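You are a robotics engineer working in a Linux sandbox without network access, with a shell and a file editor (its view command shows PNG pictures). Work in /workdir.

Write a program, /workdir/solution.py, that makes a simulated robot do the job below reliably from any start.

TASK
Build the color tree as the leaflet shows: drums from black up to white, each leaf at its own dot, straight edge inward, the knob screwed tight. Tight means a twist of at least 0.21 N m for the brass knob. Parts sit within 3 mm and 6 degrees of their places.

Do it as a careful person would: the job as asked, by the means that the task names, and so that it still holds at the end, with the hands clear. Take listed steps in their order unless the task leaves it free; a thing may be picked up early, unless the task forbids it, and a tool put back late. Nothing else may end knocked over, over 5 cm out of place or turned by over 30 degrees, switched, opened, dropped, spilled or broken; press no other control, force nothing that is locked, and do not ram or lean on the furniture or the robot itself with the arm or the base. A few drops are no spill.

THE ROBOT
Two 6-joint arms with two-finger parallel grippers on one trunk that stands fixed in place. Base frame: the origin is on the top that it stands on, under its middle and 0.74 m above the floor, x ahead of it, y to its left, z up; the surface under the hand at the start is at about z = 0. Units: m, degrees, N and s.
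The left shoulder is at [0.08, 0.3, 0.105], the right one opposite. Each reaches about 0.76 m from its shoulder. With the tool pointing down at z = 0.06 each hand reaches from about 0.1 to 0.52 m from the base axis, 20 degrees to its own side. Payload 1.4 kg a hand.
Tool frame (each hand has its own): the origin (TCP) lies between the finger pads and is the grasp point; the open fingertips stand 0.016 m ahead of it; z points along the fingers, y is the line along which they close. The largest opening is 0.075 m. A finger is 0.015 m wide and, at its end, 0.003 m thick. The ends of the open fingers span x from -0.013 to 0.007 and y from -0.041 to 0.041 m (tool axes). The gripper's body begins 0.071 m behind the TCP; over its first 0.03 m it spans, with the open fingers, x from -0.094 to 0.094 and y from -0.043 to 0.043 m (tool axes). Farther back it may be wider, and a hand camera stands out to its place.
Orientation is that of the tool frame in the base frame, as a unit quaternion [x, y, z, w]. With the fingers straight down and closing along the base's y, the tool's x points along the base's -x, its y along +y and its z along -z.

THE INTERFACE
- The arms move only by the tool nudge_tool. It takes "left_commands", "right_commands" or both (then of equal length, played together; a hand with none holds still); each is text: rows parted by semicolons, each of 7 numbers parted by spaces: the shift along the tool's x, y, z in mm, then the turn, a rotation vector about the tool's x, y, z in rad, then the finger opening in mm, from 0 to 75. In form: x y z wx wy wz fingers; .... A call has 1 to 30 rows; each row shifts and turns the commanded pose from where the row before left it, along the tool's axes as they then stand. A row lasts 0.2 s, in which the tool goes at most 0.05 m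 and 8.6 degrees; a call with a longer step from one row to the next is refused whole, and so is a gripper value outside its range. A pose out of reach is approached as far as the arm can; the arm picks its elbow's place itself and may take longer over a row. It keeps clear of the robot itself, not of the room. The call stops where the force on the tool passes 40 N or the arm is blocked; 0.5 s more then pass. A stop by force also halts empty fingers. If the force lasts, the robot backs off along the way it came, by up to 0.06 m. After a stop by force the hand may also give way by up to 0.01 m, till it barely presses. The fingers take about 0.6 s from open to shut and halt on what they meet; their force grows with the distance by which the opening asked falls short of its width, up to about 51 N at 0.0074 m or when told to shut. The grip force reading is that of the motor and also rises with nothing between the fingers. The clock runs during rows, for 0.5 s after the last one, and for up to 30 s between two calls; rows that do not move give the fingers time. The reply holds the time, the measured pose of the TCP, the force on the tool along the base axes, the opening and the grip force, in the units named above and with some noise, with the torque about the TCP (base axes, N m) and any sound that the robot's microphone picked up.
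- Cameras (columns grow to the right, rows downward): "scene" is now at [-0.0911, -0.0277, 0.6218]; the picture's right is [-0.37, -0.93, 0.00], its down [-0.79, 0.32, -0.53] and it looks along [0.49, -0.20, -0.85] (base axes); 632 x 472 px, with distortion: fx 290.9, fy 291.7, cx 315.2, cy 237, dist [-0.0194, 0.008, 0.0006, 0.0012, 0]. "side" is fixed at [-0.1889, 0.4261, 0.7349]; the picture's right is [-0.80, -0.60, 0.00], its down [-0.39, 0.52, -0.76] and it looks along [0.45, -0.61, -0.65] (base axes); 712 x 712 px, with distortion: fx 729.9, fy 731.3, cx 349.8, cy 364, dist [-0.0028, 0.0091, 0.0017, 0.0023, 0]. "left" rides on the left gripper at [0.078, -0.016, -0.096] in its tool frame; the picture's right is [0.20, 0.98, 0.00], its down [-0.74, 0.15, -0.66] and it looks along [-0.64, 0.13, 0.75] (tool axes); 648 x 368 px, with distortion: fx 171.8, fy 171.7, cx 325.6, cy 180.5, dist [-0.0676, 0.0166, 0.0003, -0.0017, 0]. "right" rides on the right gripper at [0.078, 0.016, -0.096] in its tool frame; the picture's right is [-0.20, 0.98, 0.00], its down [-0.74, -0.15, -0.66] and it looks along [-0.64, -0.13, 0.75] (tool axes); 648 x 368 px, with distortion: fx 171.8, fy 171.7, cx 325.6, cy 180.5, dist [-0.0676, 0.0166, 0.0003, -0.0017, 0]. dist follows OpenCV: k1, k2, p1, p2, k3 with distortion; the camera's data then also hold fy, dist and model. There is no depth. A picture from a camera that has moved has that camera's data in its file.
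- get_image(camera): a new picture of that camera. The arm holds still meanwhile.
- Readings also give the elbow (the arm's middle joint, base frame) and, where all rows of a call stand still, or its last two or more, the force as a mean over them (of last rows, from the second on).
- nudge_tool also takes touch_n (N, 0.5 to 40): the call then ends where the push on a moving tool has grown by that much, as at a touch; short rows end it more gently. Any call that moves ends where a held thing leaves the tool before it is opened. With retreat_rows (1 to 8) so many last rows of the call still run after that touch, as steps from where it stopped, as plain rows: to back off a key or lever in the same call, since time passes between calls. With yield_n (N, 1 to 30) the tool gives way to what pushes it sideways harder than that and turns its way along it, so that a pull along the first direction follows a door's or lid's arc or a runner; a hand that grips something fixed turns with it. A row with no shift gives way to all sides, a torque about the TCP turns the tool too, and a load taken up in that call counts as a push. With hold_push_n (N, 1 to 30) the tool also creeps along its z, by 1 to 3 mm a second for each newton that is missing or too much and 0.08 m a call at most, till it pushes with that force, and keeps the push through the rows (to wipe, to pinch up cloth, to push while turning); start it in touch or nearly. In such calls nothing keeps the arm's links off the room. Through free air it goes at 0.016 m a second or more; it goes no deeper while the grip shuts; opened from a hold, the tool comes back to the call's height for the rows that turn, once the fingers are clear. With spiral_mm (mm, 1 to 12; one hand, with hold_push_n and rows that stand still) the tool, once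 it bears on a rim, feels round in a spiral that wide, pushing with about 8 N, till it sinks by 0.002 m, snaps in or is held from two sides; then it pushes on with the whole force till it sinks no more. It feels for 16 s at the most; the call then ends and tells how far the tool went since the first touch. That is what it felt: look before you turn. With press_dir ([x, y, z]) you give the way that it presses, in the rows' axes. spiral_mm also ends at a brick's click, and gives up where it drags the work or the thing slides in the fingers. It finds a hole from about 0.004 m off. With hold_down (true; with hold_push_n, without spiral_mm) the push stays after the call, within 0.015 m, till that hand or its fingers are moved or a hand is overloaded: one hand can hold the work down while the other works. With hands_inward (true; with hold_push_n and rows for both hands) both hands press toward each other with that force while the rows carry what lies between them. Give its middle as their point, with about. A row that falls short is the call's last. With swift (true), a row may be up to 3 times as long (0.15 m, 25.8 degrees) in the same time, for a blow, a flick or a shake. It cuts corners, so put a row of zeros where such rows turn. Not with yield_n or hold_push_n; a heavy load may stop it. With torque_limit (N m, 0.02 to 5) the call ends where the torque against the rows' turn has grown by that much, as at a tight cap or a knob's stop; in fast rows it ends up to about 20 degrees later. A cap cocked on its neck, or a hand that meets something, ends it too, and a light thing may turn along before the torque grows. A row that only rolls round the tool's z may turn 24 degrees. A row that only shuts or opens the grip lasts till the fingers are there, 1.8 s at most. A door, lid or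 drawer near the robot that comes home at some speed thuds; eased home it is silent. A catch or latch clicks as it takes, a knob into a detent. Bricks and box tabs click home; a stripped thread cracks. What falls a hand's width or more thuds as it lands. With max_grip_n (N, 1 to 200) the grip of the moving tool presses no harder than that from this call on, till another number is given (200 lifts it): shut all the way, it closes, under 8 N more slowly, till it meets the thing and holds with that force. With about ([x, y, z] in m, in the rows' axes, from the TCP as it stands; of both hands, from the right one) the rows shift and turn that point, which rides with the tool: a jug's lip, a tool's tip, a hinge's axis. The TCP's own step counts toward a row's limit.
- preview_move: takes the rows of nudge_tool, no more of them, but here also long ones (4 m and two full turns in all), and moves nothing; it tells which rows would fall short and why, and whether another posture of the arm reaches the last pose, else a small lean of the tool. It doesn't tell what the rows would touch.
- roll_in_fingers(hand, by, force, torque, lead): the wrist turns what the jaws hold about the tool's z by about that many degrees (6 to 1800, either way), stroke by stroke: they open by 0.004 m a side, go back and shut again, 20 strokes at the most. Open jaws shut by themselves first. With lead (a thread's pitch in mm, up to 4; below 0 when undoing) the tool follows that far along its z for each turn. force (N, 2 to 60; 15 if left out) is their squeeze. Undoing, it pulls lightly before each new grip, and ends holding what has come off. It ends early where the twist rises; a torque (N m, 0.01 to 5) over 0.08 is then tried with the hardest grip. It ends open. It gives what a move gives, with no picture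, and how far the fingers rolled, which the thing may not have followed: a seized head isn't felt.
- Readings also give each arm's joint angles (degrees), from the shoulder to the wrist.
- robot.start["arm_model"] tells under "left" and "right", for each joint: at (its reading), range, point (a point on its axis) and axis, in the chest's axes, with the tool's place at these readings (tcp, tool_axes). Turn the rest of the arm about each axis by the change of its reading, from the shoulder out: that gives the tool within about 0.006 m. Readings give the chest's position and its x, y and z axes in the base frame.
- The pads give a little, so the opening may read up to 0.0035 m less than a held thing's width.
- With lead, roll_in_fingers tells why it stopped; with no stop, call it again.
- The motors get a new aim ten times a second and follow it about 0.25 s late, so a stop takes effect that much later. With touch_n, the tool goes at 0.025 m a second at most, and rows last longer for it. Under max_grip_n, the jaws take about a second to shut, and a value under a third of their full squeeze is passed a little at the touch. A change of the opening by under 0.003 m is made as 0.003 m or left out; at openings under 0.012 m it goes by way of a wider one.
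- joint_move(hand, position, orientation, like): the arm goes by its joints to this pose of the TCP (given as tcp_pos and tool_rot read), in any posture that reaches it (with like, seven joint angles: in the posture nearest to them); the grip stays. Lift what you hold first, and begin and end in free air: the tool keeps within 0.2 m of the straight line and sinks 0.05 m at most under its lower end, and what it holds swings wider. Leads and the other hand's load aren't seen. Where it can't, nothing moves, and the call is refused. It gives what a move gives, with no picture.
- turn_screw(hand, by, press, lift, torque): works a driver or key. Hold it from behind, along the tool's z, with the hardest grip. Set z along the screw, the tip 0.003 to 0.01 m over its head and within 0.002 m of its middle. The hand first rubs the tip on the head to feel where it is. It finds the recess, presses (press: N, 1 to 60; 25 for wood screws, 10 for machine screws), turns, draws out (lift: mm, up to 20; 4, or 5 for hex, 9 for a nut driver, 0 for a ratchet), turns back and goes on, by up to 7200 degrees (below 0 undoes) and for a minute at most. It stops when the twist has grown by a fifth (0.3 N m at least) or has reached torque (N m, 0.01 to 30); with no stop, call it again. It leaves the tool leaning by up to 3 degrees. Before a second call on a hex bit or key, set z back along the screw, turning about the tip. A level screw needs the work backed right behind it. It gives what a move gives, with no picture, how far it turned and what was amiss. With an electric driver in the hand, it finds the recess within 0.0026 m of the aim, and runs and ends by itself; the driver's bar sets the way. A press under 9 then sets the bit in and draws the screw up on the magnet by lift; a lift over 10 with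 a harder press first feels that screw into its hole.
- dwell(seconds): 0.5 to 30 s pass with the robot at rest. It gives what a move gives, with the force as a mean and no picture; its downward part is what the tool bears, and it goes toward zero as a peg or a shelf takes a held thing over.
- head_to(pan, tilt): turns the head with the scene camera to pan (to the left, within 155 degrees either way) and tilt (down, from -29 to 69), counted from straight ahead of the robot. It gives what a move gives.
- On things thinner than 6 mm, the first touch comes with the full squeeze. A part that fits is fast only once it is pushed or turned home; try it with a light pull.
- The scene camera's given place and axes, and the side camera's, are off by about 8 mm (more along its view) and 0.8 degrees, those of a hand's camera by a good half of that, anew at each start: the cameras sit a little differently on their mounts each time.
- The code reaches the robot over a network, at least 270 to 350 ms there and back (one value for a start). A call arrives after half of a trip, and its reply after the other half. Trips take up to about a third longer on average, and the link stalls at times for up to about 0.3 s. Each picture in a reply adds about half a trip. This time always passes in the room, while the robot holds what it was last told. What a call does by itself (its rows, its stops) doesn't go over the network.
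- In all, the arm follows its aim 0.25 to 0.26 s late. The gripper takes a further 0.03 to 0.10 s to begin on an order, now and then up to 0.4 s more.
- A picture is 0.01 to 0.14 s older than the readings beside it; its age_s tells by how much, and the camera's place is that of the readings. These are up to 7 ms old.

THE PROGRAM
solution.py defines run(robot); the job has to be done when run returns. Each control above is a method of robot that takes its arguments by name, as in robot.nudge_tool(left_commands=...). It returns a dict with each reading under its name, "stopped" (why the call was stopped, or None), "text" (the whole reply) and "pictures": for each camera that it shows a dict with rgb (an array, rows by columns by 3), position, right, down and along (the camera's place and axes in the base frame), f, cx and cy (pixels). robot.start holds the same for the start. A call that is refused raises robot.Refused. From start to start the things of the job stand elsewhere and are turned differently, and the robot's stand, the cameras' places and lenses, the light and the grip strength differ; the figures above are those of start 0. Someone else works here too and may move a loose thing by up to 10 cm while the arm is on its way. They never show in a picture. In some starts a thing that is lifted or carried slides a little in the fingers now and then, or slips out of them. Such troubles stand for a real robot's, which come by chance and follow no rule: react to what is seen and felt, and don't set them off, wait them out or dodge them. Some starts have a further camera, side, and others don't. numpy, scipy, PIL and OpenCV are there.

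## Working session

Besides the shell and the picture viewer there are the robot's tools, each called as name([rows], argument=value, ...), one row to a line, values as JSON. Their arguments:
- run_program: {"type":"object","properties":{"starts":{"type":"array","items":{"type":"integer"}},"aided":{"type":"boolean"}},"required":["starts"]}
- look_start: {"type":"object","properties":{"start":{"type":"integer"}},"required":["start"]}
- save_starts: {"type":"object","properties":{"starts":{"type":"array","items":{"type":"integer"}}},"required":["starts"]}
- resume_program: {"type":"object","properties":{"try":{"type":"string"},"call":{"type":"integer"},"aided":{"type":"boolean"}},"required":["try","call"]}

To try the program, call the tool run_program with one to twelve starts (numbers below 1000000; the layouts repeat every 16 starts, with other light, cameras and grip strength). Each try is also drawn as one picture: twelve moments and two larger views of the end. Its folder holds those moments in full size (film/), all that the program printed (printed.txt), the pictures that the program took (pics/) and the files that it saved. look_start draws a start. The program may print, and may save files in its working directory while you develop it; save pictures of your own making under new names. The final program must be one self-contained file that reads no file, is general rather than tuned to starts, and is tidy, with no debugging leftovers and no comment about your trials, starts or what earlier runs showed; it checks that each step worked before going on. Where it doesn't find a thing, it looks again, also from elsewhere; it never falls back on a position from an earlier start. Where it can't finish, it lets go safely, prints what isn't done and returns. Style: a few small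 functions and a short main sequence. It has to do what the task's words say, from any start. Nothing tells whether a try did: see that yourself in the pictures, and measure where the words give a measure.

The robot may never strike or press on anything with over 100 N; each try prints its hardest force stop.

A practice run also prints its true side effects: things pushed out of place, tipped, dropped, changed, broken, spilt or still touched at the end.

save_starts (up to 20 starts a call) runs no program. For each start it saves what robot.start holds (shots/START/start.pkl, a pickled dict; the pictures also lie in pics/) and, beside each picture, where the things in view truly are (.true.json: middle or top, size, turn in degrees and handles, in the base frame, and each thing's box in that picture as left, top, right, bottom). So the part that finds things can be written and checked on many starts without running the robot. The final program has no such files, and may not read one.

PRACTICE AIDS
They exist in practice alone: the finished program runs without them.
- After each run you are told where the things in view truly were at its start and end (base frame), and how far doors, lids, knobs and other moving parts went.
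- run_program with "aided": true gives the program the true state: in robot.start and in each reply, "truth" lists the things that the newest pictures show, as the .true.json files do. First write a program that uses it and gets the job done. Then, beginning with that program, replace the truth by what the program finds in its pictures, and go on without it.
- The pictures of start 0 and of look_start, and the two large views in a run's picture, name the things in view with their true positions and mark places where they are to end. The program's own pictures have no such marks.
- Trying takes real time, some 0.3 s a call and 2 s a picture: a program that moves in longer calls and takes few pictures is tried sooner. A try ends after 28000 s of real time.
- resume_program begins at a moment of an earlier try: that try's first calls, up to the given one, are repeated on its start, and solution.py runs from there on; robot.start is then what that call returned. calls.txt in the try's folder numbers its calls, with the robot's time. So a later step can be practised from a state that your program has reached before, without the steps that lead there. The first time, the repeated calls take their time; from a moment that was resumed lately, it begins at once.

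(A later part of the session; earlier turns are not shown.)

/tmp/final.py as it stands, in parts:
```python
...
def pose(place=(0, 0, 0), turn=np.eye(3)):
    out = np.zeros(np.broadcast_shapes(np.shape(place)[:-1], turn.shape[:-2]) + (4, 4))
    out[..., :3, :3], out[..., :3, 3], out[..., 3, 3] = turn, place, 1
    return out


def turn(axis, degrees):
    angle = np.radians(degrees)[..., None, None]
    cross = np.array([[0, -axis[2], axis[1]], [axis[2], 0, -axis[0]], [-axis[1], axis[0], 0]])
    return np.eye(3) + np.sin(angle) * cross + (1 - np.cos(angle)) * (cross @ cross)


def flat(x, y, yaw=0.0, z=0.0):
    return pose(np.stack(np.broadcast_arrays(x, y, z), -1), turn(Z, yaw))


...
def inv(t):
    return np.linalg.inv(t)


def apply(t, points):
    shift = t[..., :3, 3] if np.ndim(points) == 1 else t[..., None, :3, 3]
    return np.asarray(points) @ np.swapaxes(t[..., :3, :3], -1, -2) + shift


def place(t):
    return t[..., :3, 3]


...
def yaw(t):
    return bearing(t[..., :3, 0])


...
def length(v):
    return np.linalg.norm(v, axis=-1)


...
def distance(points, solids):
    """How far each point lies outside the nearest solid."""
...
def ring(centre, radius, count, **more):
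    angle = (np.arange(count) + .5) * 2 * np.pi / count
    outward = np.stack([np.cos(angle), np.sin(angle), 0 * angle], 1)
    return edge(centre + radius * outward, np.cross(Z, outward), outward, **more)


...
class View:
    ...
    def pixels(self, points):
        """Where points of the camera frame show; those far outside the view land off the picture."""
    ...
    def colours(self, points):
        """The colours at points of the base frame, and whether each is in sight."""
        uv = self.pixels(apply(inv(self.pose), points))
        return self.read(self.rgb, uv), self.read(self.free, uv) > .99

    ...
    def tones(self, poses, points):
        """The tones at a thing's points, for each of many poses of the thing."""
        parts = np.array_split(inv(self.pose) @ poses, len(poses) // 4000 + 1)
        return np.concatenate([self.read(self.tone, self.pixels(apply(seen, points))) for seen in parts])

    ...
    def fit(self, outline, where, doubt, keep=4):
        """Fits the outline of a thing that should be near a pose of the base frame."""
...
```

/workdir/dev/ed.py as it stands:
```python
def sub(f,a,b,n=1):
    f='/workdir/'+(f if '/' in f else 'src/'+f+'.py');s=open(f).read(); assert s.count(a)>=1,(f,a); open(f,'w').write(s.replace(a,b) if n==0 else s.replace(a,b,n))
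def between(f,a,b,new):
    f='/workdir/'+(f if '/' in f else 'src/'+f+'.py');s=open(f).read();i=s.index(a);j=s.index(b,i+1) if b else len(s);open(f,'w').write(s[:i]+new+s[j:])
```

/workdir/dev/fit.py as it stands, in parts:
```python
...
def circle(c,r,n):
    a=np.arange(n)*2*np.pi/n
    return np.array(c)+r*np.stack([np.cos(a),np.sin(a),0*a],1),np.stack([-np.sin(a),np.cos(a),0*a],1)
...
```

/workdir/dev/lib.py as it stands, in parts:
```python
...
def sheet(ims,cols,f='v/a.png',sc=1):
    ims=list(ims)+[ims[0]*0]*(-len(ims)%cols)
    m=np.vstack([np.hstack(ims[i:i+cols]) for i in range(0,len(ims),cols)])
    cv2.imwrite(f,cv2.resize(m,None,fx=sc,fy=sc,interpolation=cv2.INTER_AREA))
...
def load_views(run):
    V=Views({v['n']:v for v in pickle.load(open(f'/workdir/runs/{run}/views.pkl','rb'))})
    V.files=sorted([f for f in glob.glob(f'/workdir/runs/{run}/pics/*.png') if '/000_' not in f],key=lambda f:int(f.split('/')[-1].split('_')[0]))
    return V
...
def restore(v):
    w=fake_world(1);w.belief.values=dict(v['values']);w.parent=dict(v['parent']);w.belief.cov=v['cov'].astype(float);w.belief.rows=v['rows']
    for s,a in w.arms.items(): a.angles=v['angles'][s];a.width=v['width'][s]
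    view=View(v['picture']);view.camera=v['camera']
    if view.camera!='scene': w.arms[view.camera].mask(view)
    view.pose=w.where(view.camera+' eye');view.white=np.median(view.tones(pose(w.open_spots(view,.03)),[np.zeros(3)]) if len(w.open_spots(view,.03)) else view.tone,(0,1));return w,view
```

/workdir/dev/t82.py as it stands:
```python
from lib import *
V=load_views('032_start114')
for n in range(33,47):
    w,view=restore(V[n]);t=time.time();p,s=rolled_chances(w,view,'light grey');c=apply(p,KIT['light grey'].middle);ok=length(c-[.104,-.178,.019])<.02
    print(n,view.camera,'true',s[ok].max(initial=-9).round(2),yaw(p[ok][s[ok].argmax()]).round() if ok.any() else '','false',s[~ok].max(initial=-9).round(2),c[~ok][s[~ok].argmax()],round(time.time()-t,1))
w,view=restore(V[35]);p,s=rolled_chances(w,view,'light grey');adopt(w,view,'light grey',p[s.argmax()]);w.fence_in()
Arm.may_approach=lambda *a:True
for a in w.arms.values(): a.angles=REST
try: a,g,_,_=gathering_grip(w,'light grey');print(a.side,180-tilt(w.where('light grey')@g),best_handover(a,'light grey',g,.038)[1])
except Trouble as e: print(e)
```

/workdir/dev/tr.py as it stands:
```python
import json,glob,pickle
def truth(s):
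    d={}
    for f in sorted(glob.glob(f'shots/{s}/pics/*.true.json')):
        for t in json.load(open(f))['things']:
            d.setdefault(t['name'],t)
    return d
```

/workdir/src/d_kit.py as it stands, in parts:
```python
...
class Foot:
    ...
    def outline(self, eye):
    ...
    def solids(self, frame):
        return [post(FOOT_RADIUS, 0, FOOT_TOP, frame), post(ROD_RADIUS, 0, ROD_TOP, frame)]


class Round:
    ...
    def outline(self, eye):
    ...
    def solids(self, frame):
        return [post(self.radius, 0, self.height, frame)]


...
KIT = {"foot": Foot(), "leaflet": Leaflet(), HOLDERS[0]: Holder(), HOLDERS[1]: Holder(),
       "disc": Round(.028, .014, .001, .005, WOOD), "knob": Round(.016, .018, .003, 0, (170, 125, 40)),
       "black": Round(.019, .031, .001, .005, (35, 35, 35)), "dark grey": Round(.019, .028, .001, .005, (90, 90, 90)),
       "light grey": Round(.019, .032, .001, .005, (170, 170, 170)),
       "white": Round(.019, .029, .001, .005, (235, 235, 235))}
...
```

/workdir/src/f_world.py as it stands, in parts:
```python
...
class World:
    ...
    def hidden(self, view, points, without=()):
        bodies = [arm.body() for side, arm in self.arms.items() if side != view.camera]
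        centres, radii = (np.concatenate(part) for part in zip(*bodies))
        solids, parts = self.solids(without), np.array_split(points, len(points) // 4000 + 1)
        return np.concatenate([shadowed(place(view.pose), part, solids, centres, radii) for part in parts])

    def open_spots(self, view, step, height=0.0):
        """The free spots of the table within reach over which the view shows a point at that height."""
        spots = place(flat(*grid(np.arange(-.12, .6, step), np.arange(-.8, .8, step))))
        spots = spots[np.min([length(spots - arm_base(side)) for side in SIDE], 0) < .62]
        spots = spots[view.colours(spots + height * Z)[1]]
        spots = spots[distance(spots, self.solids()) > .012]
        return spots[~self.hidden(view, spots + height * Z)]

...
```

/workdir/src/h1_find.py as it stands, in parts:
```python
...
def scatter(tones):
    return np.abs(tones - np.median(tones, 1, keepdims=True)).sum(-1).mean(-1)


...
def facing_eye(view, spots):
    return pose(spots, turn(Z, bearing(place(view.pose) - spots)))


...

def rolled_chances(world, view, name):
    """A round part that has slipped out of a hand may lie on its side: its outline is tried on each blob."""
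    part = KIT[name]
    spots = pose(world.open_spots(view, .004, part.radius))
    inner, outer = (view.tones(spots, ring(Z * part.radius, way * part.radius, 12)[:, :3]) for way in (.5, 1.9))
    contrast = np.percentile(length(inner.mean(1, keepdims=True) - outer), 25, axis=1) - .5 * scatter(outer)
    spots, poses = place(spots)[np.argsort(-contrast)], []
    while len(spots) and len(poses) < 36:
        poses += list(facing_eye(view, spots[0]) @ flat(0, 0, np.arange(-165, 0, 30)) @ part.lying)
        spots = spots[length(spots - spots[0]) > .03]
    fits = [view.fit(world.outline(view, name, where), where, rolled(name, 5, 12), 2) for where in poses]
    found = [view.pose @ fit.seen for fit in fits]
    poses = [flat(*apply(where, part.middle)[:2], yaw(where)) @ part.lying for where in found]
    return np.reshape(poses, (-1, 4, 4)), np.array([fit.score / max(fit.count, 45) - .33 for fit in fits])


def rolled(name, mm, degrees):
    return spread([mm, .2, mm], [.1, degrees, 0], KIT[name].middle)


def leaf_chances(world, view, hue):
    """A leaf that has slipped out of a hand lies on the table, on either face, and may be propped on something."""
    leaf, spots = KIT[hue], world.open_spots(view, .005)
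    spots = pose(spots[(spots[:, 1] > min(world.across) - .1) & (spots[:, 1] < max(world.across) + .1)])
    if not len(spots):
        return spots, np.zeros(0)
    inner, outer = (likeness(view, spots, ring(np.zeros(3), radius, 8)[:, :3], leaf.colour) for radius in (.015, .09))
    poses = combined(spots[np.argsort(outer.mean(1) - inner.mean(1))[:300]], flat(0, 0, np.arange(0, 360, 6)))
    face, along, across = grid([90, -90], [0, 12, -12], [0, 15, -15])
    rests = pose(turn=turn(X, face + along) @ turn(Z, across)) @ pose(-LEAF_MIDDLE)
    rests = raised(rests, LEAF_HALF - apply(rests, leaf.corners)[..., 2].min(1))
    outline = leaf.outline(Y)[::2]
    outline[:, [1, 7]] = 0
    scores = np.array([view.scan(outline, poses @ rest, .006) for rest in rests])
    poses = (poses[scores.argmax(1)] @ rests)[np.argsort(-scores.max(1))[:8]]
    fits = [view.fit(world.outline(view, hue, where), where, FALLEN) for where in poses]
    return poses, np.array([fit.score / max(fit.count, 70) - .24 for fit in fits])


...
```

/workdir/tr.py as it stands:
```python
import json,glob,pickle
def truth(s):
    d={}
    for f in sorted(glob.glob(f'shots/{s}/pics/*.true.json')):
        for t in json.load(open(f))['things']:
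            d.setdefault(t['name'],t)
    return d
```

```bash
cd /workdir && cat src/j_leaves.py src/z_main.py; cat dev/lib.py dev/ed.py
```

```text
# ---------------------------------------------------------------- the leaves

LEAN_IN, LIFT = 8, .01
LOW_GRIP = tool((.011, 0, .036), 0, 120)


def top_grip(lean):
    return tool((.016, 0, .118), 0, lean)


def outer_grip(hue):
    """The grip on a leaf's stepped side, with no corner so deep in the jaws that it blocks them."""
    grip = tool((.052, 0, .073), 180, 52)
    return backed(grip, max(0, -apply(inv(grip), KIT[hue].corners)[:, 2].min() - .046))


def opposite_grip(grip):
    """A grip at a leaf's other end, which leaves its stepped side free."""
    return top_grip(42) if place(grip)[2] < LEAF_HEIGHT / 2 else LOW_GRIP


def edge_grips(hue, where):
    """Grips on the two edges of a lying leaf, at its tab or its top row, as (liking, grip, width, middle)."""
    lying, top = pose(turn=turn(X, 90 * np.sign(where[2, 1]))), KIT[hue].widths[-1]
    ends = (TAB_WIDTH, (CHIP_WIDTH, 0, .003)), (top, (top / 2, 0, LEAF_HEIGHT - .008))
    for (width, middle), lean, heading in itertools.product(ends, range(-20, 31, 10), (90, -90)):
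        if width < .065:
            grip = inv(lying) @ tool(apply(lying, middle), heading, lean) @ pose((.0015, 0, -.0145))
            yield -abs(lean + 5) / 250 - 10 * width, grip, width, middle


def fetching_lean(arm, hue):
    """The lean at which an arm can draw a leaf out of its holder, or None."""
    for lean in (42, 50, 58, 65, 35):
        grip = arm.world.where(hue) @ top_grip(lean)
        if arm.ease(np.array([grip, raised(grip, .035), backed(grip, .06)]), 0, [hue]).min() > .1:
            return lean


def take_leaf(arm, hue, local):
    """Draws a leaf out of the slot in which it stands."""
    arm.other.rest()
    arm.opening = Leaf.opening
    arm.travel(arm.world.where(hue) @ local @ pose((.02, 0, -.065)))
    close_in(arm, hue, local, (.035, 0))
    arm.take_hold(hue, Leaf.span)
    arm.go(raised(arm.tool(), .035), settle=False, step=.008)
    arm.go(pose(.02 * Z - .05 * unit(arm.tool()[:3, 2] * [1, 1, 0])) @ arm.tool(), settle=False)


def over_slot(world, hue, out, up, lean=0, angle=0):
    """A leaf's pose off its place in the foot, leaning outward about the outer corner of its tab."""
    corner = pose(TAB_OUTER * X)
    return (world.where("foot") @ flat(0, 0, angle) @ seat(hue) @ pose((out, 0, up))
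            @ corner @ pose(turn=turn(Y, lean)) @ inv(corner))


def press_leaf(arm, hue, force, out, up, lean=0):
    """Presses a leaf toward a pose over its slot with a force (outward, up); tells where its tab's corner got to."""
    world = arm.world
    held, goal = world.belief.values[hue], over_slot(world, hue, out, up, lean)
    arm.press(goal @ inv(held), force[0] * unit(goal[:3, 0] * [1, 1, 0]) + force[1] * Z, apply(held, .03 * X))
    corner = apply(inv(seat(hue)) @ world.between("foot", hue)(), TAB_OUTER * X) - TAB_OUTER * X
    note({8: "corner" if out < 0 else "slid", 0: "upright" if up > .005 else "down" if force[1] else "eased"}[lean], hue, corner * 1000)  #DBG
    return corner[[0, 2]]


def insert(arm, hue):
    """The tab's outer corner goes in first and feels for the slot's end; then the leaf is righted and sunk."""
    world = arm.world
    tool_at = lambda out, up: over_slot(world, hue, out, up, LEAN_IN) @ inv(world.belief.values[hue])
    arm.other.rest()
    arm.travel(tool_at(.035, .045))
    resight(arm, hue)
    for out, up in ((.01, .028), (-.002, .020), (-.002, .020)):
        view = world.look(arm.side)
        world.expect(view, "foot")
        world.sight(view, hue)
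        arm.go(tool_at(out, up))
    press_leaf(arm, hue, (0, -.5), -.002, .011, LEAN_IN)
    out = np.clip(press_leaf(arm, hue, (.4, -1.2), .001, .011, LEAN_IN)[0] - .001, -.002, .003)
    press_leaf(arm, hue, (0, -2), out, .011)
    sink(arm, hue, out)


def sink(arm, hue, out):
    """Presses a leaf upright to the bottom of its slot, lets it go and looks how it stands."""
    world = arm.world
    out, up = press_leaf(arm, hue, (0, -3), out, 0)
    if up > .005:
        world.look(arm.side)  #DBG
        arm.go(over_slot(world, hue, .01, .035, LEAN_IN) @ inv(world.belief.values[hue]))
        raise Trouble("the %s leaf missed its slot" % hue)
    press_leaf(arm, hue, (0, 0), out, min(up, 0))
    world.add(hue, seat(hue), spread([1, .4, 1], [2.5, 3.5, .7]), "foot")
    arm.grip(.02)
    arm.go(backed(arm.tool(), .06), settle=False)
    view = world.look(arm.side)
    world.expect(view, "foot")
    note("set", hue, misfit(world, hue) * 1000, mm(inv(seat(hue)) @ world.belief.values[hue]), debug_leaf(view, hue))  #DBG


def straighten(arm, hue):
    """Takes hold of a leaf that leans in its slot and stands it upright."""
    say("retake", hue, misfit(arm.world, hue) * 1000)  #DBG
    arm.world.retakes[hue] += 1
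    arm.other.rest()
    arm.opening = .02
    arm.travel(backed(over_slot(arm.world, hue, 0, 0) @ outer_grip(hue), .06))
    close_in(arm, hue, outer_grip(hue), (.035, 0))
    arm.take_hold(hue, Leaf.span)
    sink(arm, hue, 0)


def gets_directly(arm, hue):
    """Whether an arm can get a leaf by its stepped side with no more than one handover."""
    world, holder = arm.world, holder_of(arm.world, hue)
    if holder:
        by_stepped_side = apply(inv(world.belief.values[hue]), -.1 * Z)[0] > .05
        return (holder is arm) == by_stepped_side
    return world.parent[hue] == "foot" or fetching_lean(arm.other, hue)


def plant(world, hue, setter):
    """Brings a leaf into its slot; the arm that sets it has to hold it by its stepped side."""
    if world.parent[hue] == "foot":
        return straighten(setter, hue)
    if not holder_of(world, hue):
        arm = setter.other if fetching_lean(setter.other, hue) else setter
        take_leaf(arm, hue, top_grip(fetching_lean(arm, hue)))
    if not gets_directly(setter, hue):
        return relay(holder_of(world, hue), hue)
    if not setter.load:
        hand_over(setter.other, hue, outer_grip(hue))
    insert(setter, hue)


def misfit(world, hue):
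    """How far the middle of a leaf in the foot leans outward or sideways; the drums keep it from leaning in."""
    middle = KIT[hue].corners.max(0) / 2
    out, side, _ = apply(inv(seat(hue)) @ world.belief.values[hue], middle) - middle
    return np.hypot(max(out, 0), side)


def leaves_to_set(world):
    """The leaves that are not yet in the foot or lean in it, in the leaflet's steps; one in a hand comes first."""
    due = lambda hue: world.parent[hue] != "foot" or misfit(world, hue) > .0022 and world.retakes[hue] < 2
    steps = [[hue for hue in HUES if holder_of(world, hue)]] + [list(filter(due, step)) for step in LEAF_STEPS]
    return [step for step in steps if step]


# ---------------------------------------------------------------- turning the foot, so that a slot faces an arm

def setting_ease(arm, hue, angles):
    """How easily an arm sets a leaf once the foot is turned by each of the angles."""
    world, grip = arm.world, outer_grip(hue)
    seated = over_slot(world, hue, 0, 0, 0, angles) @ grip
    leaning = [over_slot(world, hue, out, up, LEAN_IN, angles) @ grip for out, up in ((.035, .045), (0, .013))]
    stages = seated, backed(seated, .06), *leaning
    return np.min([arm.ease(poses, .02, [hue, *world.on("foot")], NO_BALLS) for poses in stages], 0)


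def next_leaf(world):
    """The leaf to set next, the arm to set it, and the turn of the foot after which the most leaves can follow."""
    angles, steps, options = np.arange(-180, 180, 4), leaves_to_set(world), {}
    for hue in itertools.chain(*steps):
        eases = {arm: setting_ease(arm, hue, angles) for arm in world.arms.values()}
        eases = {arm: np.where(angles, np.minimum(np.roll(ease, 2), np.roll(ease, -2)).clip(None, ease), ease)
                 for arm, ease in eases.items()}
        direct = {arm: ease for arm, ease in eases.items() if gets_directly(arm, hue)}
        options[hue] = {arm: ease for arm, ease in direct.items() if ease.max() > .3} or direct and eases
    score, going = -np.abs(angles) / 300, True
    best = {hue: np.max([*eases.values(), angles * 0], 0) for hue, eases in options.items()}
    for step in steps:
        score = score + going * sum((best[hue] > .15) * (1 + .3 * best[hue]) for hue in step)
        going = going & np.all([best[hue] > .15 for hue in step], 0)
    index = np.argmax(score + 99 * ((angles == 0) & (score > 1)))
    hue = max(steps[0], key=lambda hue: best[hue][index])
    if best[hue][index] <= .15:
        raise Trouble("no arm can set the %s leaf" % hue)
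    return hue, max(options[hue], key=lambda arm: options[hue][arm][index]), angles[index]


def free_leaf(world, hue):
    """Turns the foot, whose leaves are in the way of the hands, and takes a leaf out of its holder."""
    turn_foot(world, 60)
    for arm in world.arms.values():
        if fetching_lean(arm, hue):
            return take_leaf(arm, hue, top_grip(fetching_lean(arm, hue)))
    raise Trouble("no arm reaches the %s leaf" % hue)


def rod_grip(spot, heading, lean):
    return backed(tool(spot + Z * (ROD_TOP - .011), heading, lean), .01)


def bear_foot(arm, path):
    """Moves with the foot in the fingers; where it gets out of them, it has to be looked for."""
    if not arm.finish(path, True, trust=0) or arm.width < .004:
        arm.world.forget("foot")
        raise Trouble("the rod slipped out of the fingers")


def lift_foot(arm, heading, lean):
    """Takes the rod by its tip and pulls the harder, the less the foot has risen."""
    world = arm.world
    grip = lambda: rod_grip(place(world.where("foot")), heading, lean)
    arm.other.rest()
    arm.opening = .03
    arm.travel(raised(grip(), .03))
    world.expect(world.look(arm.side), "foot")
    arm.go(grip())
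    arm.reach(grip())
    arm.grip(0)
    if not .004 < arm.width < .011:
        raise Trouble("the fingers missed the rod")
    for _ in range(4):
        bear_foot(arm, arm.pressing(raised(grip(), LIFT), world.weight * Z, .01 * Z))
        lacking = LIFT - place(arm.tool())[2] + place(grip())[2]
        note("lift", world.weight, (place(arm.tool()) - place(grip())) * 1000)  #DBG
        if abs(lacking) < .003:
            break
        world.weight = min(world.weight + 300 * lacking, 20)


def turn_foot(world, angle):
    """Lifts the foot a little and turns it by the angle, or by a part of it."""
    arm, lean, heading, angle = plan_stroke(world, lambda *way: rod_grip(place(world.where("foot")), *way), angle)
    note("stroke", arm.side, lean, heading, angle, mm(world.where("foot")))  #DBG
    lift_foot(arm, heading, lean)
    shares = np.linspace(0, 1, int(abs(angle) / 4) + 6)
    spots = place(blend(world.where("foot"), pose(world.home), shares)) + LIFT * Z
    bear_foot(arm, arm.straining(rod_grip(spots, heading + angle * shares, lean), world.weight * Z, .01 * Z))
    arm.press(rod_grip(world.home, heading + angle, lean), 0 * Z)
    spot = apply(arm.tool(), .01 * Z) * [1, 1, 0]
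    world.belief.values["foot"] = flat(*spot[:2], yaw(world.where("foot")) + angle)
    world.belief.loosen("foot", spread([4, 4, 0], [0, 0, 6]))
    for part in world.on("foot"):
        world.belief.loosen(part, spread([.3, .3, 0], [1.5, .5, 0]))
    arm.grip(.03)
    arm.go(raised(arm.tool(), .03), settle=False)
    view = world.look(arm.side)
    world.expect(view, "foot")
    note("turned", angle, world.weight, (place(world.where("foot")) - world.home) * 1000, yaw(world.where("foot")), view.truth.get("color tree foot"))  #DBG


# ---------------------------------------------------------------- the job

FURNISHINGS = ["foot", "leaflet", *HOLDERS]


def back_off(world):
    """Opens each empty hand and draws it back from whatever it is near; a load is lifted off what it touches."""
    for arm in sorted(world.arms.values(), key=lambda arm: bool(arm.load)):
        with contextlib.suppress(Trouble):
            if arm.load:
                balls = carried(arm.load, world.where(arm.load))
                if (distance(balls[:, :3], world.solids([arm.load])) < balls[:, 3]).any():
                    arm.go(raised(arm.tool(), .035), settle=False)
            elif arm.clearance(arm.angles) < .015:
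                arm.grip(max(arm.opening, min(arm.width + .015, .075)))
                arm.go(backed(arm.tool(), .05), settle=False)


def persist(world, step, *arguments, needs=KIT):
    """Does a step; after trouble it backs off, looks for what is lost, and goes on from what then holds."""
    world.wariness = 0
    for tries_left in range(5, -1, -1):
        try:
            search(world, needs, views_nearest_first(world))
            return step(world, *arguments)
        except (Trouble, world.robot.Refused) as trouble:
            note("TROUBLE", str(trouble)[:90])  #DBG
            print("Trouble:", trouble)
            back_off(world)
            if not tries_left:
                raise Defeat(trouble)


def first_look(world):
    for arm in world.arms.values():
        arm.go(tool(place(arm.tool()) * [1, 1, 0] + .24 * Z, arm.facing(place(arm.tool())), 35), False, .03)
    name_leaves(world, np.eye(len(HUES)))
    search(world, FURNISHINGS, scene_views(world))


def survey(world):
    persist(world, first_look, needs=[])
    for arm in world.arms.values():
        persist(world, calibrate, arm, needs=FURNISHINGS)
    persist(world, read_hues, needs=FURNISHINGS)
    persist(world, sort_drums)


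def leaf_step(world):
    """Sets the next leaf, or turns the foot toward where it can be set; a fallen leaf is picked up first."""
    for hue in HUES:
        if not world.parent[hue]:
            gather(world, hue)
        if holder_of(world, hue) and holder_of(world, hue).holds_edges():
            relay(holder_of(world, hue), hue)
    due = leaves_to_set(world)[0]
    if not any(gets_directly(arm, hue) for arm in world.arms.values() for hue in due):
        return free_leaf(world, due[0])
    hue, setter, angle = next_leaf(world)
    note("next", hue, setter.side, angle)  #DBG
    if angle:
        turn_foot(world, angle)
    else:
        plant(world, hue, setter)


def set_leaves(world):
    for _ in range(50):
        if not leaves_to_set(world):
            return
        persist(world, leaf_step)
    raise Defeat("the leaves do not all go in")


def clear_hands(world):
    for arm in world.arms.values():
        if arm.load:
            set_down(arm)
    for arm in world.arms.values():
        arm.rest()


def report(world):
    undone = ["the %s is not in its place" % title(name) for name in [*STACK, *HUES]
              if world.parent.get(name) != "foot" or name in HUES and misfit(world, name) > .003]
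    undone += [] if world.tight else ["the knob is not tight"]
    print("Not done: " + "; ".join(undone) if undone else "The colour tree is built.")


def run(robot):
    world = World(robot)
    try:
        survey(world)
        note("surveyed", debug_survey(world))  #DBG
        for drum in DRUMS:
            persist(world, stack, drum)
        set_leaves(world)
        persist(world, stack, "disc")
        persist(world, stack, "knob")
        persist(world, tighten)
    except Defeat as defeat:
        print("Giving up:", defeat)
    with contextlib.suppress(Defeat):
        persist(world, clear_hands, needs=[])
    debug_end(world)  #DBG
    report(world)
import sys,glob,pickle,json
sys.path.insert(0,'/workdir/dev')
for _f in sorted(glob.glob('/workdir/src/[a-z]*_*.py')): exec(compile(open(_f).read(),_f,'exec'))
for _f in ('layouts','dbg'): exec(compile(open(f'/workdir/dev/{_f}.py').read(),_f+'.py','exec'))
np.set_printoptions(precision=2,suppress=True,linewidth=200)
from tr import truth
def draw(view,fits,size=(175,125),sc=4,txt=''):
    v=cv2.resize(view.rgb[...,::-1].clip(0,255).astype(np.uint8),None,fx=sc,fy=sc,interpolation=cv2.INTER_CUBIC)
    m=cv2.resize(view.free,None,fx=sc,fy=sc)<.5;v[m]=v[m]*.7+[60,0,0]
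    fits=[f for f in fits if hasattr(f,'uv')]
    for f in fits:
        for u,w in zip(f.uv,f.agree): cv2.circle(v,tuple(((u+.5)*sc-.5).round().astype(int).clip(-9999,9999)),1,(0,255,0) if w>.35 else (0,0,255),-1)
    c=np.clip(np.median(fits[0].uv,0),0,view.rgb.shape[1::-1])*sc if fits else np.array(v.shape[1::-1])/2
    v=cv2.getRectSubPix(v,(size[0]*sc,size[1]*sc),tuple(map(float,c.round())))
    cv2.putText(v,txt,(4,14),0,.5,(0,255,255),1)
    return v
def sheet(ims,cols,f='v/a.png',sc=1):
    ims=list(ims)+[ims[0]*0]*(-len(ims)%cols)
    m=np.vstack([np.hstack(ims[i:i+cols]) for i in range(0,len(ims),cols)])
    cv2.imwrite(f,cv2.resize(m,None,fx=sc,fy=sc,interpolation=cv2.INTER_AREA))
def tcp_of(rd,h): return pose(rd[h+'_tcp_pos'],Rotation.from_quat(rd[h+'_tool_rot']).as_matrix())
def adjoint(t):
    out = np.kron(np.eye(2), t[:3, :3])
    out[:3, 3:] = np.cross(t[:3, 3], t[:3, :3].T).T
    return out

class Fake:
    """kinematic stand-in"""
    def __init__(s,n): s.start=pickle.load(open(f'/workdir/shots/{n}/start.pkl','rb'))
def fake_world(n):
    w=World(Fake(n));seed(w,LAYOUTS[n%16],0)
    w.add('leaflet',flat(*LEAFLETS[n%16]),spread(3,1));w.fence_in()
    for a in w.arms.values(): a.angles=REST;a.aim=a.read=links(a.side,a.angles)[-1]
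    return w
class Views(dict):
    def __getitem__(s,n):
        v=dict.__getitem__(s,n)
        return dict(v,picture=dict(v['picture'],rgb=cv2.imread(s.files[n-1])[...,::-1].copy()))
def load_views(run):
    V=Views({v['n']:v for v in pickle.load(open(f'/workdir/runs/{run}/views.pkl','rb'))})
    V.files=sorted([f for f in glob.glob(f'/workdir/runs/{run}/pics/*.png') if '/000_' not in f],key=lambda f:int(f.split('/')[-1].split('_')[0]))
    return V
def fit_tiles(run,ids):
    out=[]
    for i in ids:
        m=cv2.imread(f'/workdir/runs/{run}/fits{i//20:02d}.jpg');r,c=divmod(i%20,5);out.append(m[r*300:r*300+300,c*300:c*300+300])
    return out
def crop(v,box=None,sc=1,g=1):
    im=v['picture']['rgb'][...,::-1]
    if box: im=im[box[1]:box[3],box[0]:box[2]]
    im=cv2.resize((255*(im/255)**g).astype(np.uint8),None,fx=sc,fy=sc,interpolation=cv2.INTER_CUBIC)
    cv2.putText(im,str(v['n']),(4,14),0,.5,(0,255,255),1)
    return im
def restore(v):
    w=fake_world(1);w.belief.values=dict(v['values']);w.parent=dict(v['parent']);w.belief.cov=v['cov'].astype(float);w.belief.rows=v['rows']
    for s,a in w.arms.items(): a.angles=v['angles'][s];a.width=v['width'][s]
    view=View(v['picture']);view.camera=v['camera']
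    if view.camera!='scene': w.arms[view.camera].mask(view)
    view.pose=w.where(view.camera+' eye');view.white=np.median(view.tones(pose(w.open_spots(view,.03)),[np.zeros(3)]) if len(w.open_spots(view,.03)) else view.tone,(0,1));return w,view
def sub(f,a,b,n=1):
    f='/workdir/'+(f if '/' in f else 'src/'+f+'.py');s=open(f).read(); assert s.count(a)>=1,(f,a); open(f,'w').write(s.replace(a,b) if n==0 else s.replace(a,b,n))
def between(f,a,b,new):
    f='/workdir/'+(f if '/' in f else 'src/'+f+'.py');s=open(f).read();i=s.index(a);j=s.index(b,i+1) if b else len(s);open(f,'w').write(s[:i]+new+s[j:])
```

```bash
cd /workdir && cat > dev/t84.py <<'E'
from lib import *
V=load_views('032_start114');ims=[]
for n in range(33,47):
    w,view=restore(V[n]);c=np.array([[.104,-.178,.019]])
    uv=view.pixels(apply(inv(view.pose),c))[0];sp=w.open_spots(view,.004,.019)
    print(n,view.camera,uv.round(),'free',view.colours(c)[1],'hidden',w.hidden(view,c),'nearest spot',length(sp-c[0]*[1,1,0]).min().round(3),len(sp),w.across[:2],np.round([min(w.across),max(w.across)],2))
    im=cv2.getRectSubPix(V[n]['picture']['rgb'][...,::-1].copy(),(100,80),tuple(map(float,uv.clip(0,[630,470]))))
    im=cv2.resize(im,None,fx=3,fy=3,interpolation=cv2.INTER_CUBIC);cv2.putText(im,f'{n} {view.camera}',(4,14),0,.5,(0,255,255),1);ims.append(im)
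sheet(ims,5)
E
python3 dev/t84.py | head -30
```

```text
33 right [ -951. -1263.] free [False] hidden [False] nearest spot 0.066 10851 [-0.28, 0.28] [-0.28  0.32]
34 scene [402. 291.] free [ True] hidden [False] nearest spot 0.002 35227 [-0.28, 0.28] [-0.28  0.32]
35 scene [402. 291.] free [ True] hidden [False] nearest spot 0.002 39530 [-0.28, 0.28] [-0.28  0.32]
36 scene [353. 271.] free [ True] hidden [False] nearest spot 0.002 35649 [-0.28, 0.28] [-0.28  0.32]
37 scene [447. 328.] free [ True] hidden [False] nearest spot 0.002 29890 [-0.28, 0.28] [-0.28  0.32]
38 left [-10573. -10701.] free [False] hidden [False] nearest spot 0.375 18989 [-0.28, 0.28] [-0.28  0.32]
39 right [ 571. -101.] free [False] hidden [False] nearest spot 0.036 13978 [-0.28, 0.28] [-0.28  0.32]
40 left [-10573. -10701.] free [False] hidden [False] nearest spot 0.477 20055 [-0.28, 0.28] [-0.28  0.32]
41 right [-10573. -10701.] free [False] hidden [False] nearest spot 0.184 11612 [-0.28, 0.28] [-0.28  0.32]
42 left [261. 218.] free [False] hidden [False] nearest spot 0.024 10560 [-0.28, 0.28] [-0.28  0.32]
43 right [306.  73.] free [ True] hidden [False] nearest spot 0.002 15777 [-0.28, 0.28] [-0.28  0.32]
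44 left [541. 162.] free [ True] hidden [False] nearest spot 0.002 9140 [-0.28, 0.28] [-0.28  0.32]
45 right [ 139. -163.] free [False] hidden [False] nearest spot 0.053 5545 [-0.28, 0.28] [-0.28  0.32]
46 scene [447. 328.] free [ True] hidden [False] nearest spot 0.002 33049 [-0.28, 0.28] [-0.28  0.32]
```

View /workdir/v/a.png

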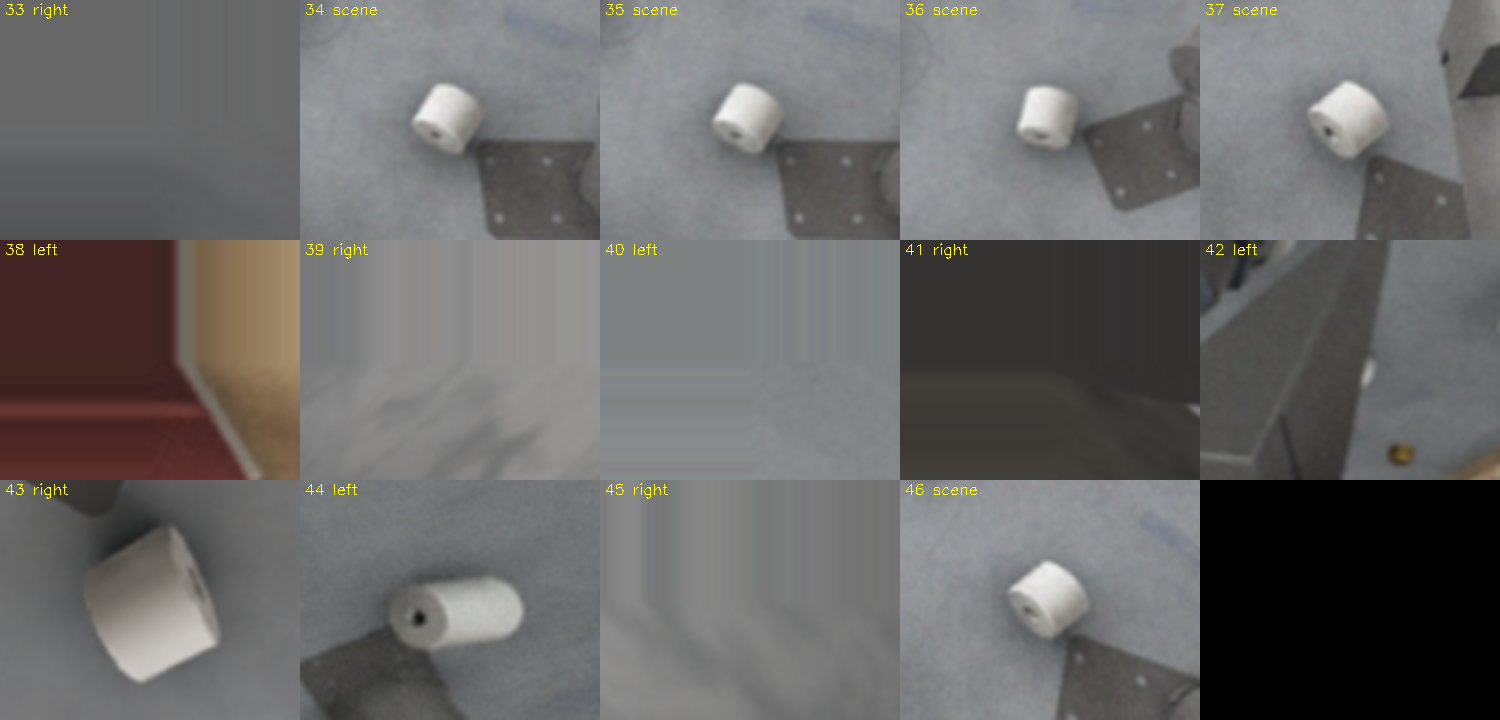

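```bash
cd /workdir && cat > dev/t84.py <<'E'
from lib import *
V=load_views('032_start114');ims=[]
part=KIT['light grey']
for n in (35,37,43,44):
    w,view=restore(V[n])
    spots = pose(w.open_spots(view, .004, part.radius))
    inner, outer = (view.tones(spots, ring(Z * part.radius, way * part.radius, 12)[:, :3]) for way in (.5, 1.9))
    contrast = np.percentile(length(inner.mean(1, keepdims=True) - outer), 25, axis=1) - .5 * scatter(outer)
    o=np.argsort(-contrast);sp=place(spots)[o];c=contrast[o]
    print(n,'true',c[length(sp-[.104,-.178,0])<.01].max().round(2))
    im=V[n]['picture']['rgb'][...,::-1].copy()
    for k in range(14):
        print('  ',sp[0][:2].round(3),c[0].round(2),end='');uv=view.pixels(apply(inv(view.pose),sp[0]+.019*Z));cv2.circle(im,tuple(uv.round().astype(int)),12,(0,0,255),1)
        k=length(sp-sp[0])>.03;sp=sp[k];c=c[k]
    print();ims.append(cv2.resize(im,(640,440)))
sheet(ims,2)
E
python3 dev/t84.py | head -30
```

```text
35 true 0.28
   [ 0.24 -0.73] 0.79   [ 0.28 -0.75] 0.6   [ 0.32 -0.64] 0.53   [ 0.11 -0.66] 0.42   [0.16 0.71] 0.41   [0.26 0.76] 0.41   [ 0.32 -0.68] 0.4   [ 0.21 -0.72] 0.38   [0.12 0.69] 0.35   [ 0.17 -0.7 ] 0.35   [ 0.14 -0.68] 0.34   [0.15 0.18] 0.33   [0.3 0.6] 0.32   [ 0.12 -0.18] 0.31
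37 true 0.3
   [-0.02 -0.49] 1.51   [-0.03 -0.46] 0.7   [-0.12  0.76] 0.59   [ 0.02 -0.5 ] 0.53   [-0.12  0.59] 0.46   [0.38 0.47] 0.45   [0.09 0.78] 0.41   [-0.12  0.36] 0.4   [ 0.57 -0.56] 0.4   [0.25 0.2 ] 0.39   [ 0.54 -0.56] 0.36   [-0.09  0.39] 0.36   [-0.02  0.53] 0.34   [ 0.12 -0.18] 0.31
43 true 0.24
   [ 0.17 -0.39] 1.35   [ 0.15 -0.36] 1.22   [ 0.1  -0.28] 1.21   [ 0.01 -0.11] 1.2   [ 0.03 -0.15] 1.2   [ 0.13 -0.33] 1.19   [ 0.11 -0.3 ] 1.14   [ 0.05 -0.19] 1.12   [ 0.25 -0.44] 1.09   [-0.01 -0.08] 1.08   [ 0.29 -0.46] 1.06   [ 0.08 -0.24] 0.99   [-0.04  0.51] 0.83   [-0.03  0.66] 0.81
44 true 0.25
   [0.18 0.01] 1.41   [ 0.19 -0.13] 1.21   [0.15 0.06] 1.21   [ 0.19 -0.2 ] 1.2   [ 0.18 -0.08] 1.18   [ 0.2  -0.27] 1.17   [0.12 0.11] 1.14   [ 0.2  -0.34] 1.07   [0.04 0.22] 1.02   [ 0.21 -0.6 ] 0.89   [-0.03  0.3 ] 0.88   [ 0.21 -0.51] 0.88   [-0.    0.27] 0.84   [0.09 0.15] 0.82
```

View /workdir/v/a.png

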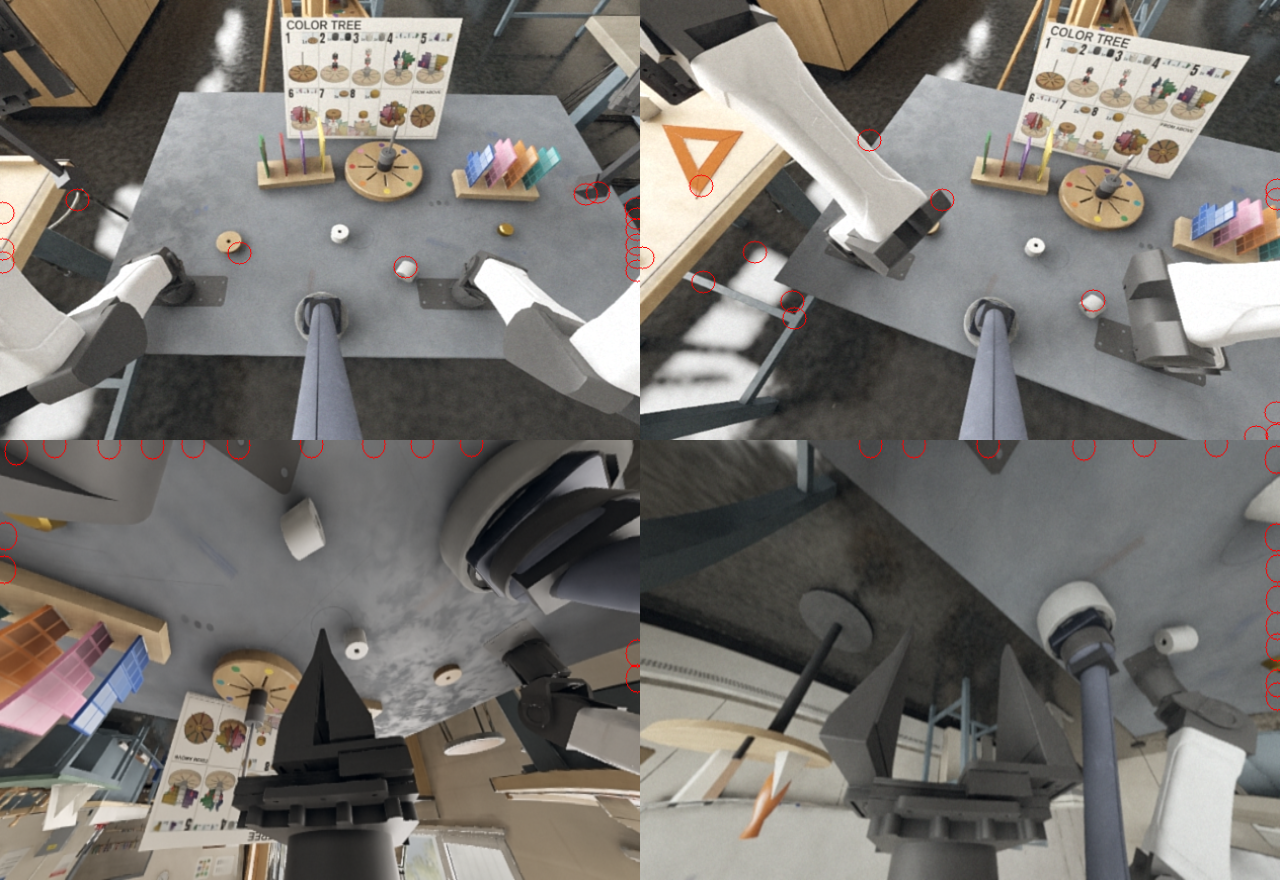

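```bash
cd /workdir/dev && cat > /tmp/e.py <<'E'
from ed import *
between('h1_find','def rolled_chances','def rolled(name','''def kit_spots(world, view, step, height=0.0):
    """The open spots of the stretch of the table that holds the kit."""
    spots = world.open_spots(view, step, height)
    return spots[(spots[:, 1] > min(world.across) - .1) & (spots[:, 1] < max(world.across) + .1)]


def rolled_chances(world, view, name):
    """A round part that has slipped out of a hand may lie on its side: its outline is tried on each blob."""
    part, spots = KIT[name], pose(kit_spots(world, view, .004, KIT[name].radius))
    inner, outer = (view.tones(spots, ring(Z * part.radius, way * part.radius, 12)[:, :3]) for way in (.5, 1.9))
    contrast = np.percentile(length(inner.mean(1, keepdims=True) - outer), 25, axis=1).clip(None, .4)
    contrast = (contrast - .5 * np.median(length(outer - view.white), 1)) * outer.any(-1).all(1)
    spots, poses = place(spots)[np.argsort(-contrast)], []
    while len(spots) and len(poses) < 36:
        poses += list(facing_eye(view, spots[0]) @ flat(0, 0, np.arange(-165, 0, 30)) @ part.lying)
        spots = spots[length(spots - spots[0]) > .03]
    fits = [view.fit(world.outline(view, name, where), where, rolled(name, 5, 12), 2) for where in poses]
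    found = [view.pose @ fit.seen for fit in fits]
    poses = [flat(*apply(where, part.middle)[:2], yaw(where)) @ part.lying for where in found]
    return np.reshape(poses, (-1, 4, 4)), np.array([fit.score / max(fit.count, 45) - .33 for fit in fits])


''')
sub('h1_find','''    leaf, spots = KIT[hue], world.open_spots(view, .005)
    spots = pose(spots[(spots[:, 1] > min(world.across) - .1) & (spots[:, 1] < max(world.across) + .1)])
''','''    leaf, spots = KIT[hue], pose(kit_spots(world, view, .005))
''')
E
python3 /tmp/e.py; cd ..; timeout 280 python3 dev/t82.py 2>&1 | head -30
```

```text
33 right true -9.0  false -0.23 [ 0.36 -0.05  0.02] 3.1
34 scene true -9.0  false 0.03 [-0.09 -0.56  0.02] 1.7
35 scene true -9.0  false -0.02 [ 0.28 -0.74  0.02] 1.6
36 scene true -9.0  false -0.1 [-0.08  0.35  0.02] 1.7
37 scene true -9.0  false -0.02 [-0.13  0.59  0.02] 1.6
38 left true -9.0  false -0.1 [-0.02  0.45  0.02] 3.6
39 right true -9.0  false -0.22 [0.34 0.29 0.02] 3.1
40 left true -9.0  false -0.16 [-0.05  0.42  0.02] 3.6
41 right true -9.0  false -0.22 [ 0.08 -0.38  0.02] 3.1
42 left true -9.0  false -0.28 [-0.04  0.16  0.02] 3.6
43 right true -9.0  false -0.16 [ 0.16 -0.39  0.02] 3.6
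44 left true -9.0  false -0.26 [ 0.18 -0.08  0.02] 3.4
45 right true -9.0  false -0.24 [0.06 0.2  0.02] 2.3
46 scene true -9.0  false -0.27 [ 0.27 -0.52  0.02] 1.7
no arm reaches the light grey drumTraceback (most recent call last):
  File "/tmp/e.py", line 1, in <module>
    from ed import *
ModuleNotFoundError: No module named 'ed'
```

```bash
cd /workdir/dev && python3 - < /tmp/e.py; cd ..; timeout 280 python3 dev/t82.py 2>&1 | head -30
```

```text
33 right true -9.0  false -0.11 [ 0.41 -0.04  0.02] 1.4
34 scene true 0.12 55.0 false 0.0 [ 0.38 -0.04  0.02] 1.7
35 scene true 0.16 55.0 false -0.01 [-0.08  0.13  0.02] 1.7
36 scene true 0.12 55.0 false -0.14 [0.32 0.13 0.02] 1.6
37 scene true 0.15 54.0 false 0.15 [-0.1   0.39  0.02] 1.6
38 left true -9.0  false -0.18 [0.1  0.35 0.02] 2.2
39 right true -9.0  false -0.05 [ 0.37 -0.05  0.02] 1.4
40 left true -9.0  false -0.18 [-0.    0.41  0.02] 2.9
41 right true -9.0  false -0.17 [ 0.06 -0.38  0.02] 3.1
42 left true -9.0  false -0.15 [0.33 0.14 0.02] 1.5
43 right true -0.01 56.0 false -0.14 [ 0.3  -0.34  0.02] 1.5
44 left true -0.06 55.0 false -0.17 [ 0.1  -0.2   0.02] 1.5
45 right true -9.0  false 0.02 [-0.09 -0.01  0.02] 1.6
46 scene true 0.13 53.0 false -0.05 [ 0.4  -0.04  0.02] 1.6
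no arm reaches the light grey drum
```

```bash
cd /workdir/dev && cat > /tmp/e.py <<'E'
from ed import *
between('h1_find','def kit_spots','def rolled(name','''def kit_spots(world, view, step, height=0.0):
    """The open spots of the stretch of the table that holds the kit."""
    spots = world.open_spots(view, step, height)
    return spots[(spots[:, 1] > min(world.across) - .1) & (spots[:, 1] < max(world.across) + .1)]


def blob(view, spots, radius):
    """How much the picture shows something of that size, with bare table round it, at each spot."""
    inner, outer = (view.tones(pose(spots), ring(Z * radius, way * radius, 12)[:, :3]) for way in (.5, 1.9))
    contrast = np.percentile(length(inner.mean(1, keepdims=True) - outer), 25, axis=1).clip(None, .2)
    return contrast - .5 * np.median(length(outer - view.white), 1) - ~outer.any(-1).all(1)


def rolled_chances(world, view, name):
    """A round part that has slipped out of a hand may lie on its side: its outline is tried on the best blobs."""
    part, poses = KIT[name], []
    spots = kit_spots(world, view, .004, part.radius)
    spots = spots[(spots[:, 0] > 0) & (distance(spots, world.solids()) > part.radius)]
    spots = spots[np.argsort(-blob(view, spots, part.radius))]
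    while len(spots) and len(poses) < 36:
        poses += list(facing_eye(view, spots[0]) @ flat(0, 0, np.arange(-165, 0, 30)) @ part.lying)
        spots = spots[length(spots - spots[0]) > .03]
    fits = [view.fit(world.outline(view, name, where), where, rolled(name, 5, 12), 2) for where in poses]
    found = view.pose @ np.reshape([fit.seen for fit in fits], (-1, 4, 4))
    spots, scores = apply(found, part.middle) * [1, 1, 0], [fit.score / max(fit.count, 45) for fit in fits]
    return pose(spots, turn(Z, yaw(found))) @ part.lying, blob(view, spots, part.radius) + scores - .46


''')
E
python3 - < /tmp/e.py; cd ..; cat > dev/t83.py <<'E'
from lib import *
for run in sys.argv[1:]:
    V=load_views(run);out=[]
    for i,n in enumerate([n for n,v in V.items() if v['camera']=='scene' and n>15][::5]+[30,31,60,61,90,120]):
        if n not in V: continue
        k=('dark grey','knob','white','disc')[i%4]
        w,view=restore(V[n]);p,s=rolled_chances(w,view,k);out.append(f"{k[0]}{s.max(initial=-9):.2f}"+(str(place(p[s.argmax()])[:2]) if s.max(initial=-9)>-.03 else ''))
    print(run,*out,flush=True)
E
(timeout 280 python3 dev/t82.py 2>&1 | head -30) & (timeout 200 python3 dev/t83.py 032_start112 032_start118 032_start123 032_start117 032_start115 2>&1 | head -20 > /tmp/a.txt); wait; cat /tmp/a.txt
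```

```text
33 right true -9.0  false -0.18 [ 0.32 -0.24  0.02] 1.8
34 scene true 0.1 54.0 false -0.02 [0.07 0.22 0.02] 2.4
35 scene true 0.22 55.0 false -0.02 [0.07 0.22 0.02] 1.9
36 scene true 0.18 55.0 false -0.15 [0.14 0.19 0.02] 1.9
37 scene true 0.13 54.0 false -0.12 [0.15 0.18 0.02] 1.6
38 left true -9.0  false -0.21 [0.03 0.41 0.02] 2.2
39 right true -9.0  false -0.19 [ 0.2  -0.08  0.02] 1.6
40 left true -9.0  false -0.39 [0.13 0.42 0.02] 1.9
41 right true -9.0  false -0.4 [ 0.   -0.38  0.02] 2.9
42 left true -9.0  false -0.12 [0.31 0.15 0.02] 1.7
43 right true -0.04 56.0 false -0.16 [ 0.19 -0.07  0.02] 2.1
44 left true -0.12 58.0 false -0.17 [ 0.13 -0.22  0.02] 1.6
45 right true -9.0  false -0.2 [ 0.   -0.07  0.02] 2.2
46 scene true 0.11 53.0 false -0.08 [0.07 0.22 0.02] 2.0
no arm reaches the light grey drum
032_start112 d0.00[ 0.44 -0.13] k-0.18 w-0.12 d-0.19 d-0.21 k-0.36 w-0.21 d-0.17 d-0.15 k-0.25
032_start118 d-0.10 k-0.16 w-0.15 d-0.23 d-0.12 k-0.21 w-0.12 d-0.25 d-0.01[ 0.32 -0.17] k-0.31 w-0.16
032_start123 d-0.09 k-0.17 w-0.09 d-0.23 d-0.18 k-0.12 w-0.11 d-0.08 d-0.15 k-0.24
032_start117 d0.00[ 0.34 -0.07] k-0.21 w-0.06 d-0.22 d-0.10 k-0.26 w-0.09 d-0.28 d-0.20 k-0.17
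032_start115 d-0.14 k-0.08 w-0.08 d0.07[ 0.5  -0.34] d-0.10 k-0.02[ 0.16 -0.34] w-0.14 d-0.02[ 0.5  -0.35] d0.11[ 0.57 -0.28] k-0.17 w-0.15
```

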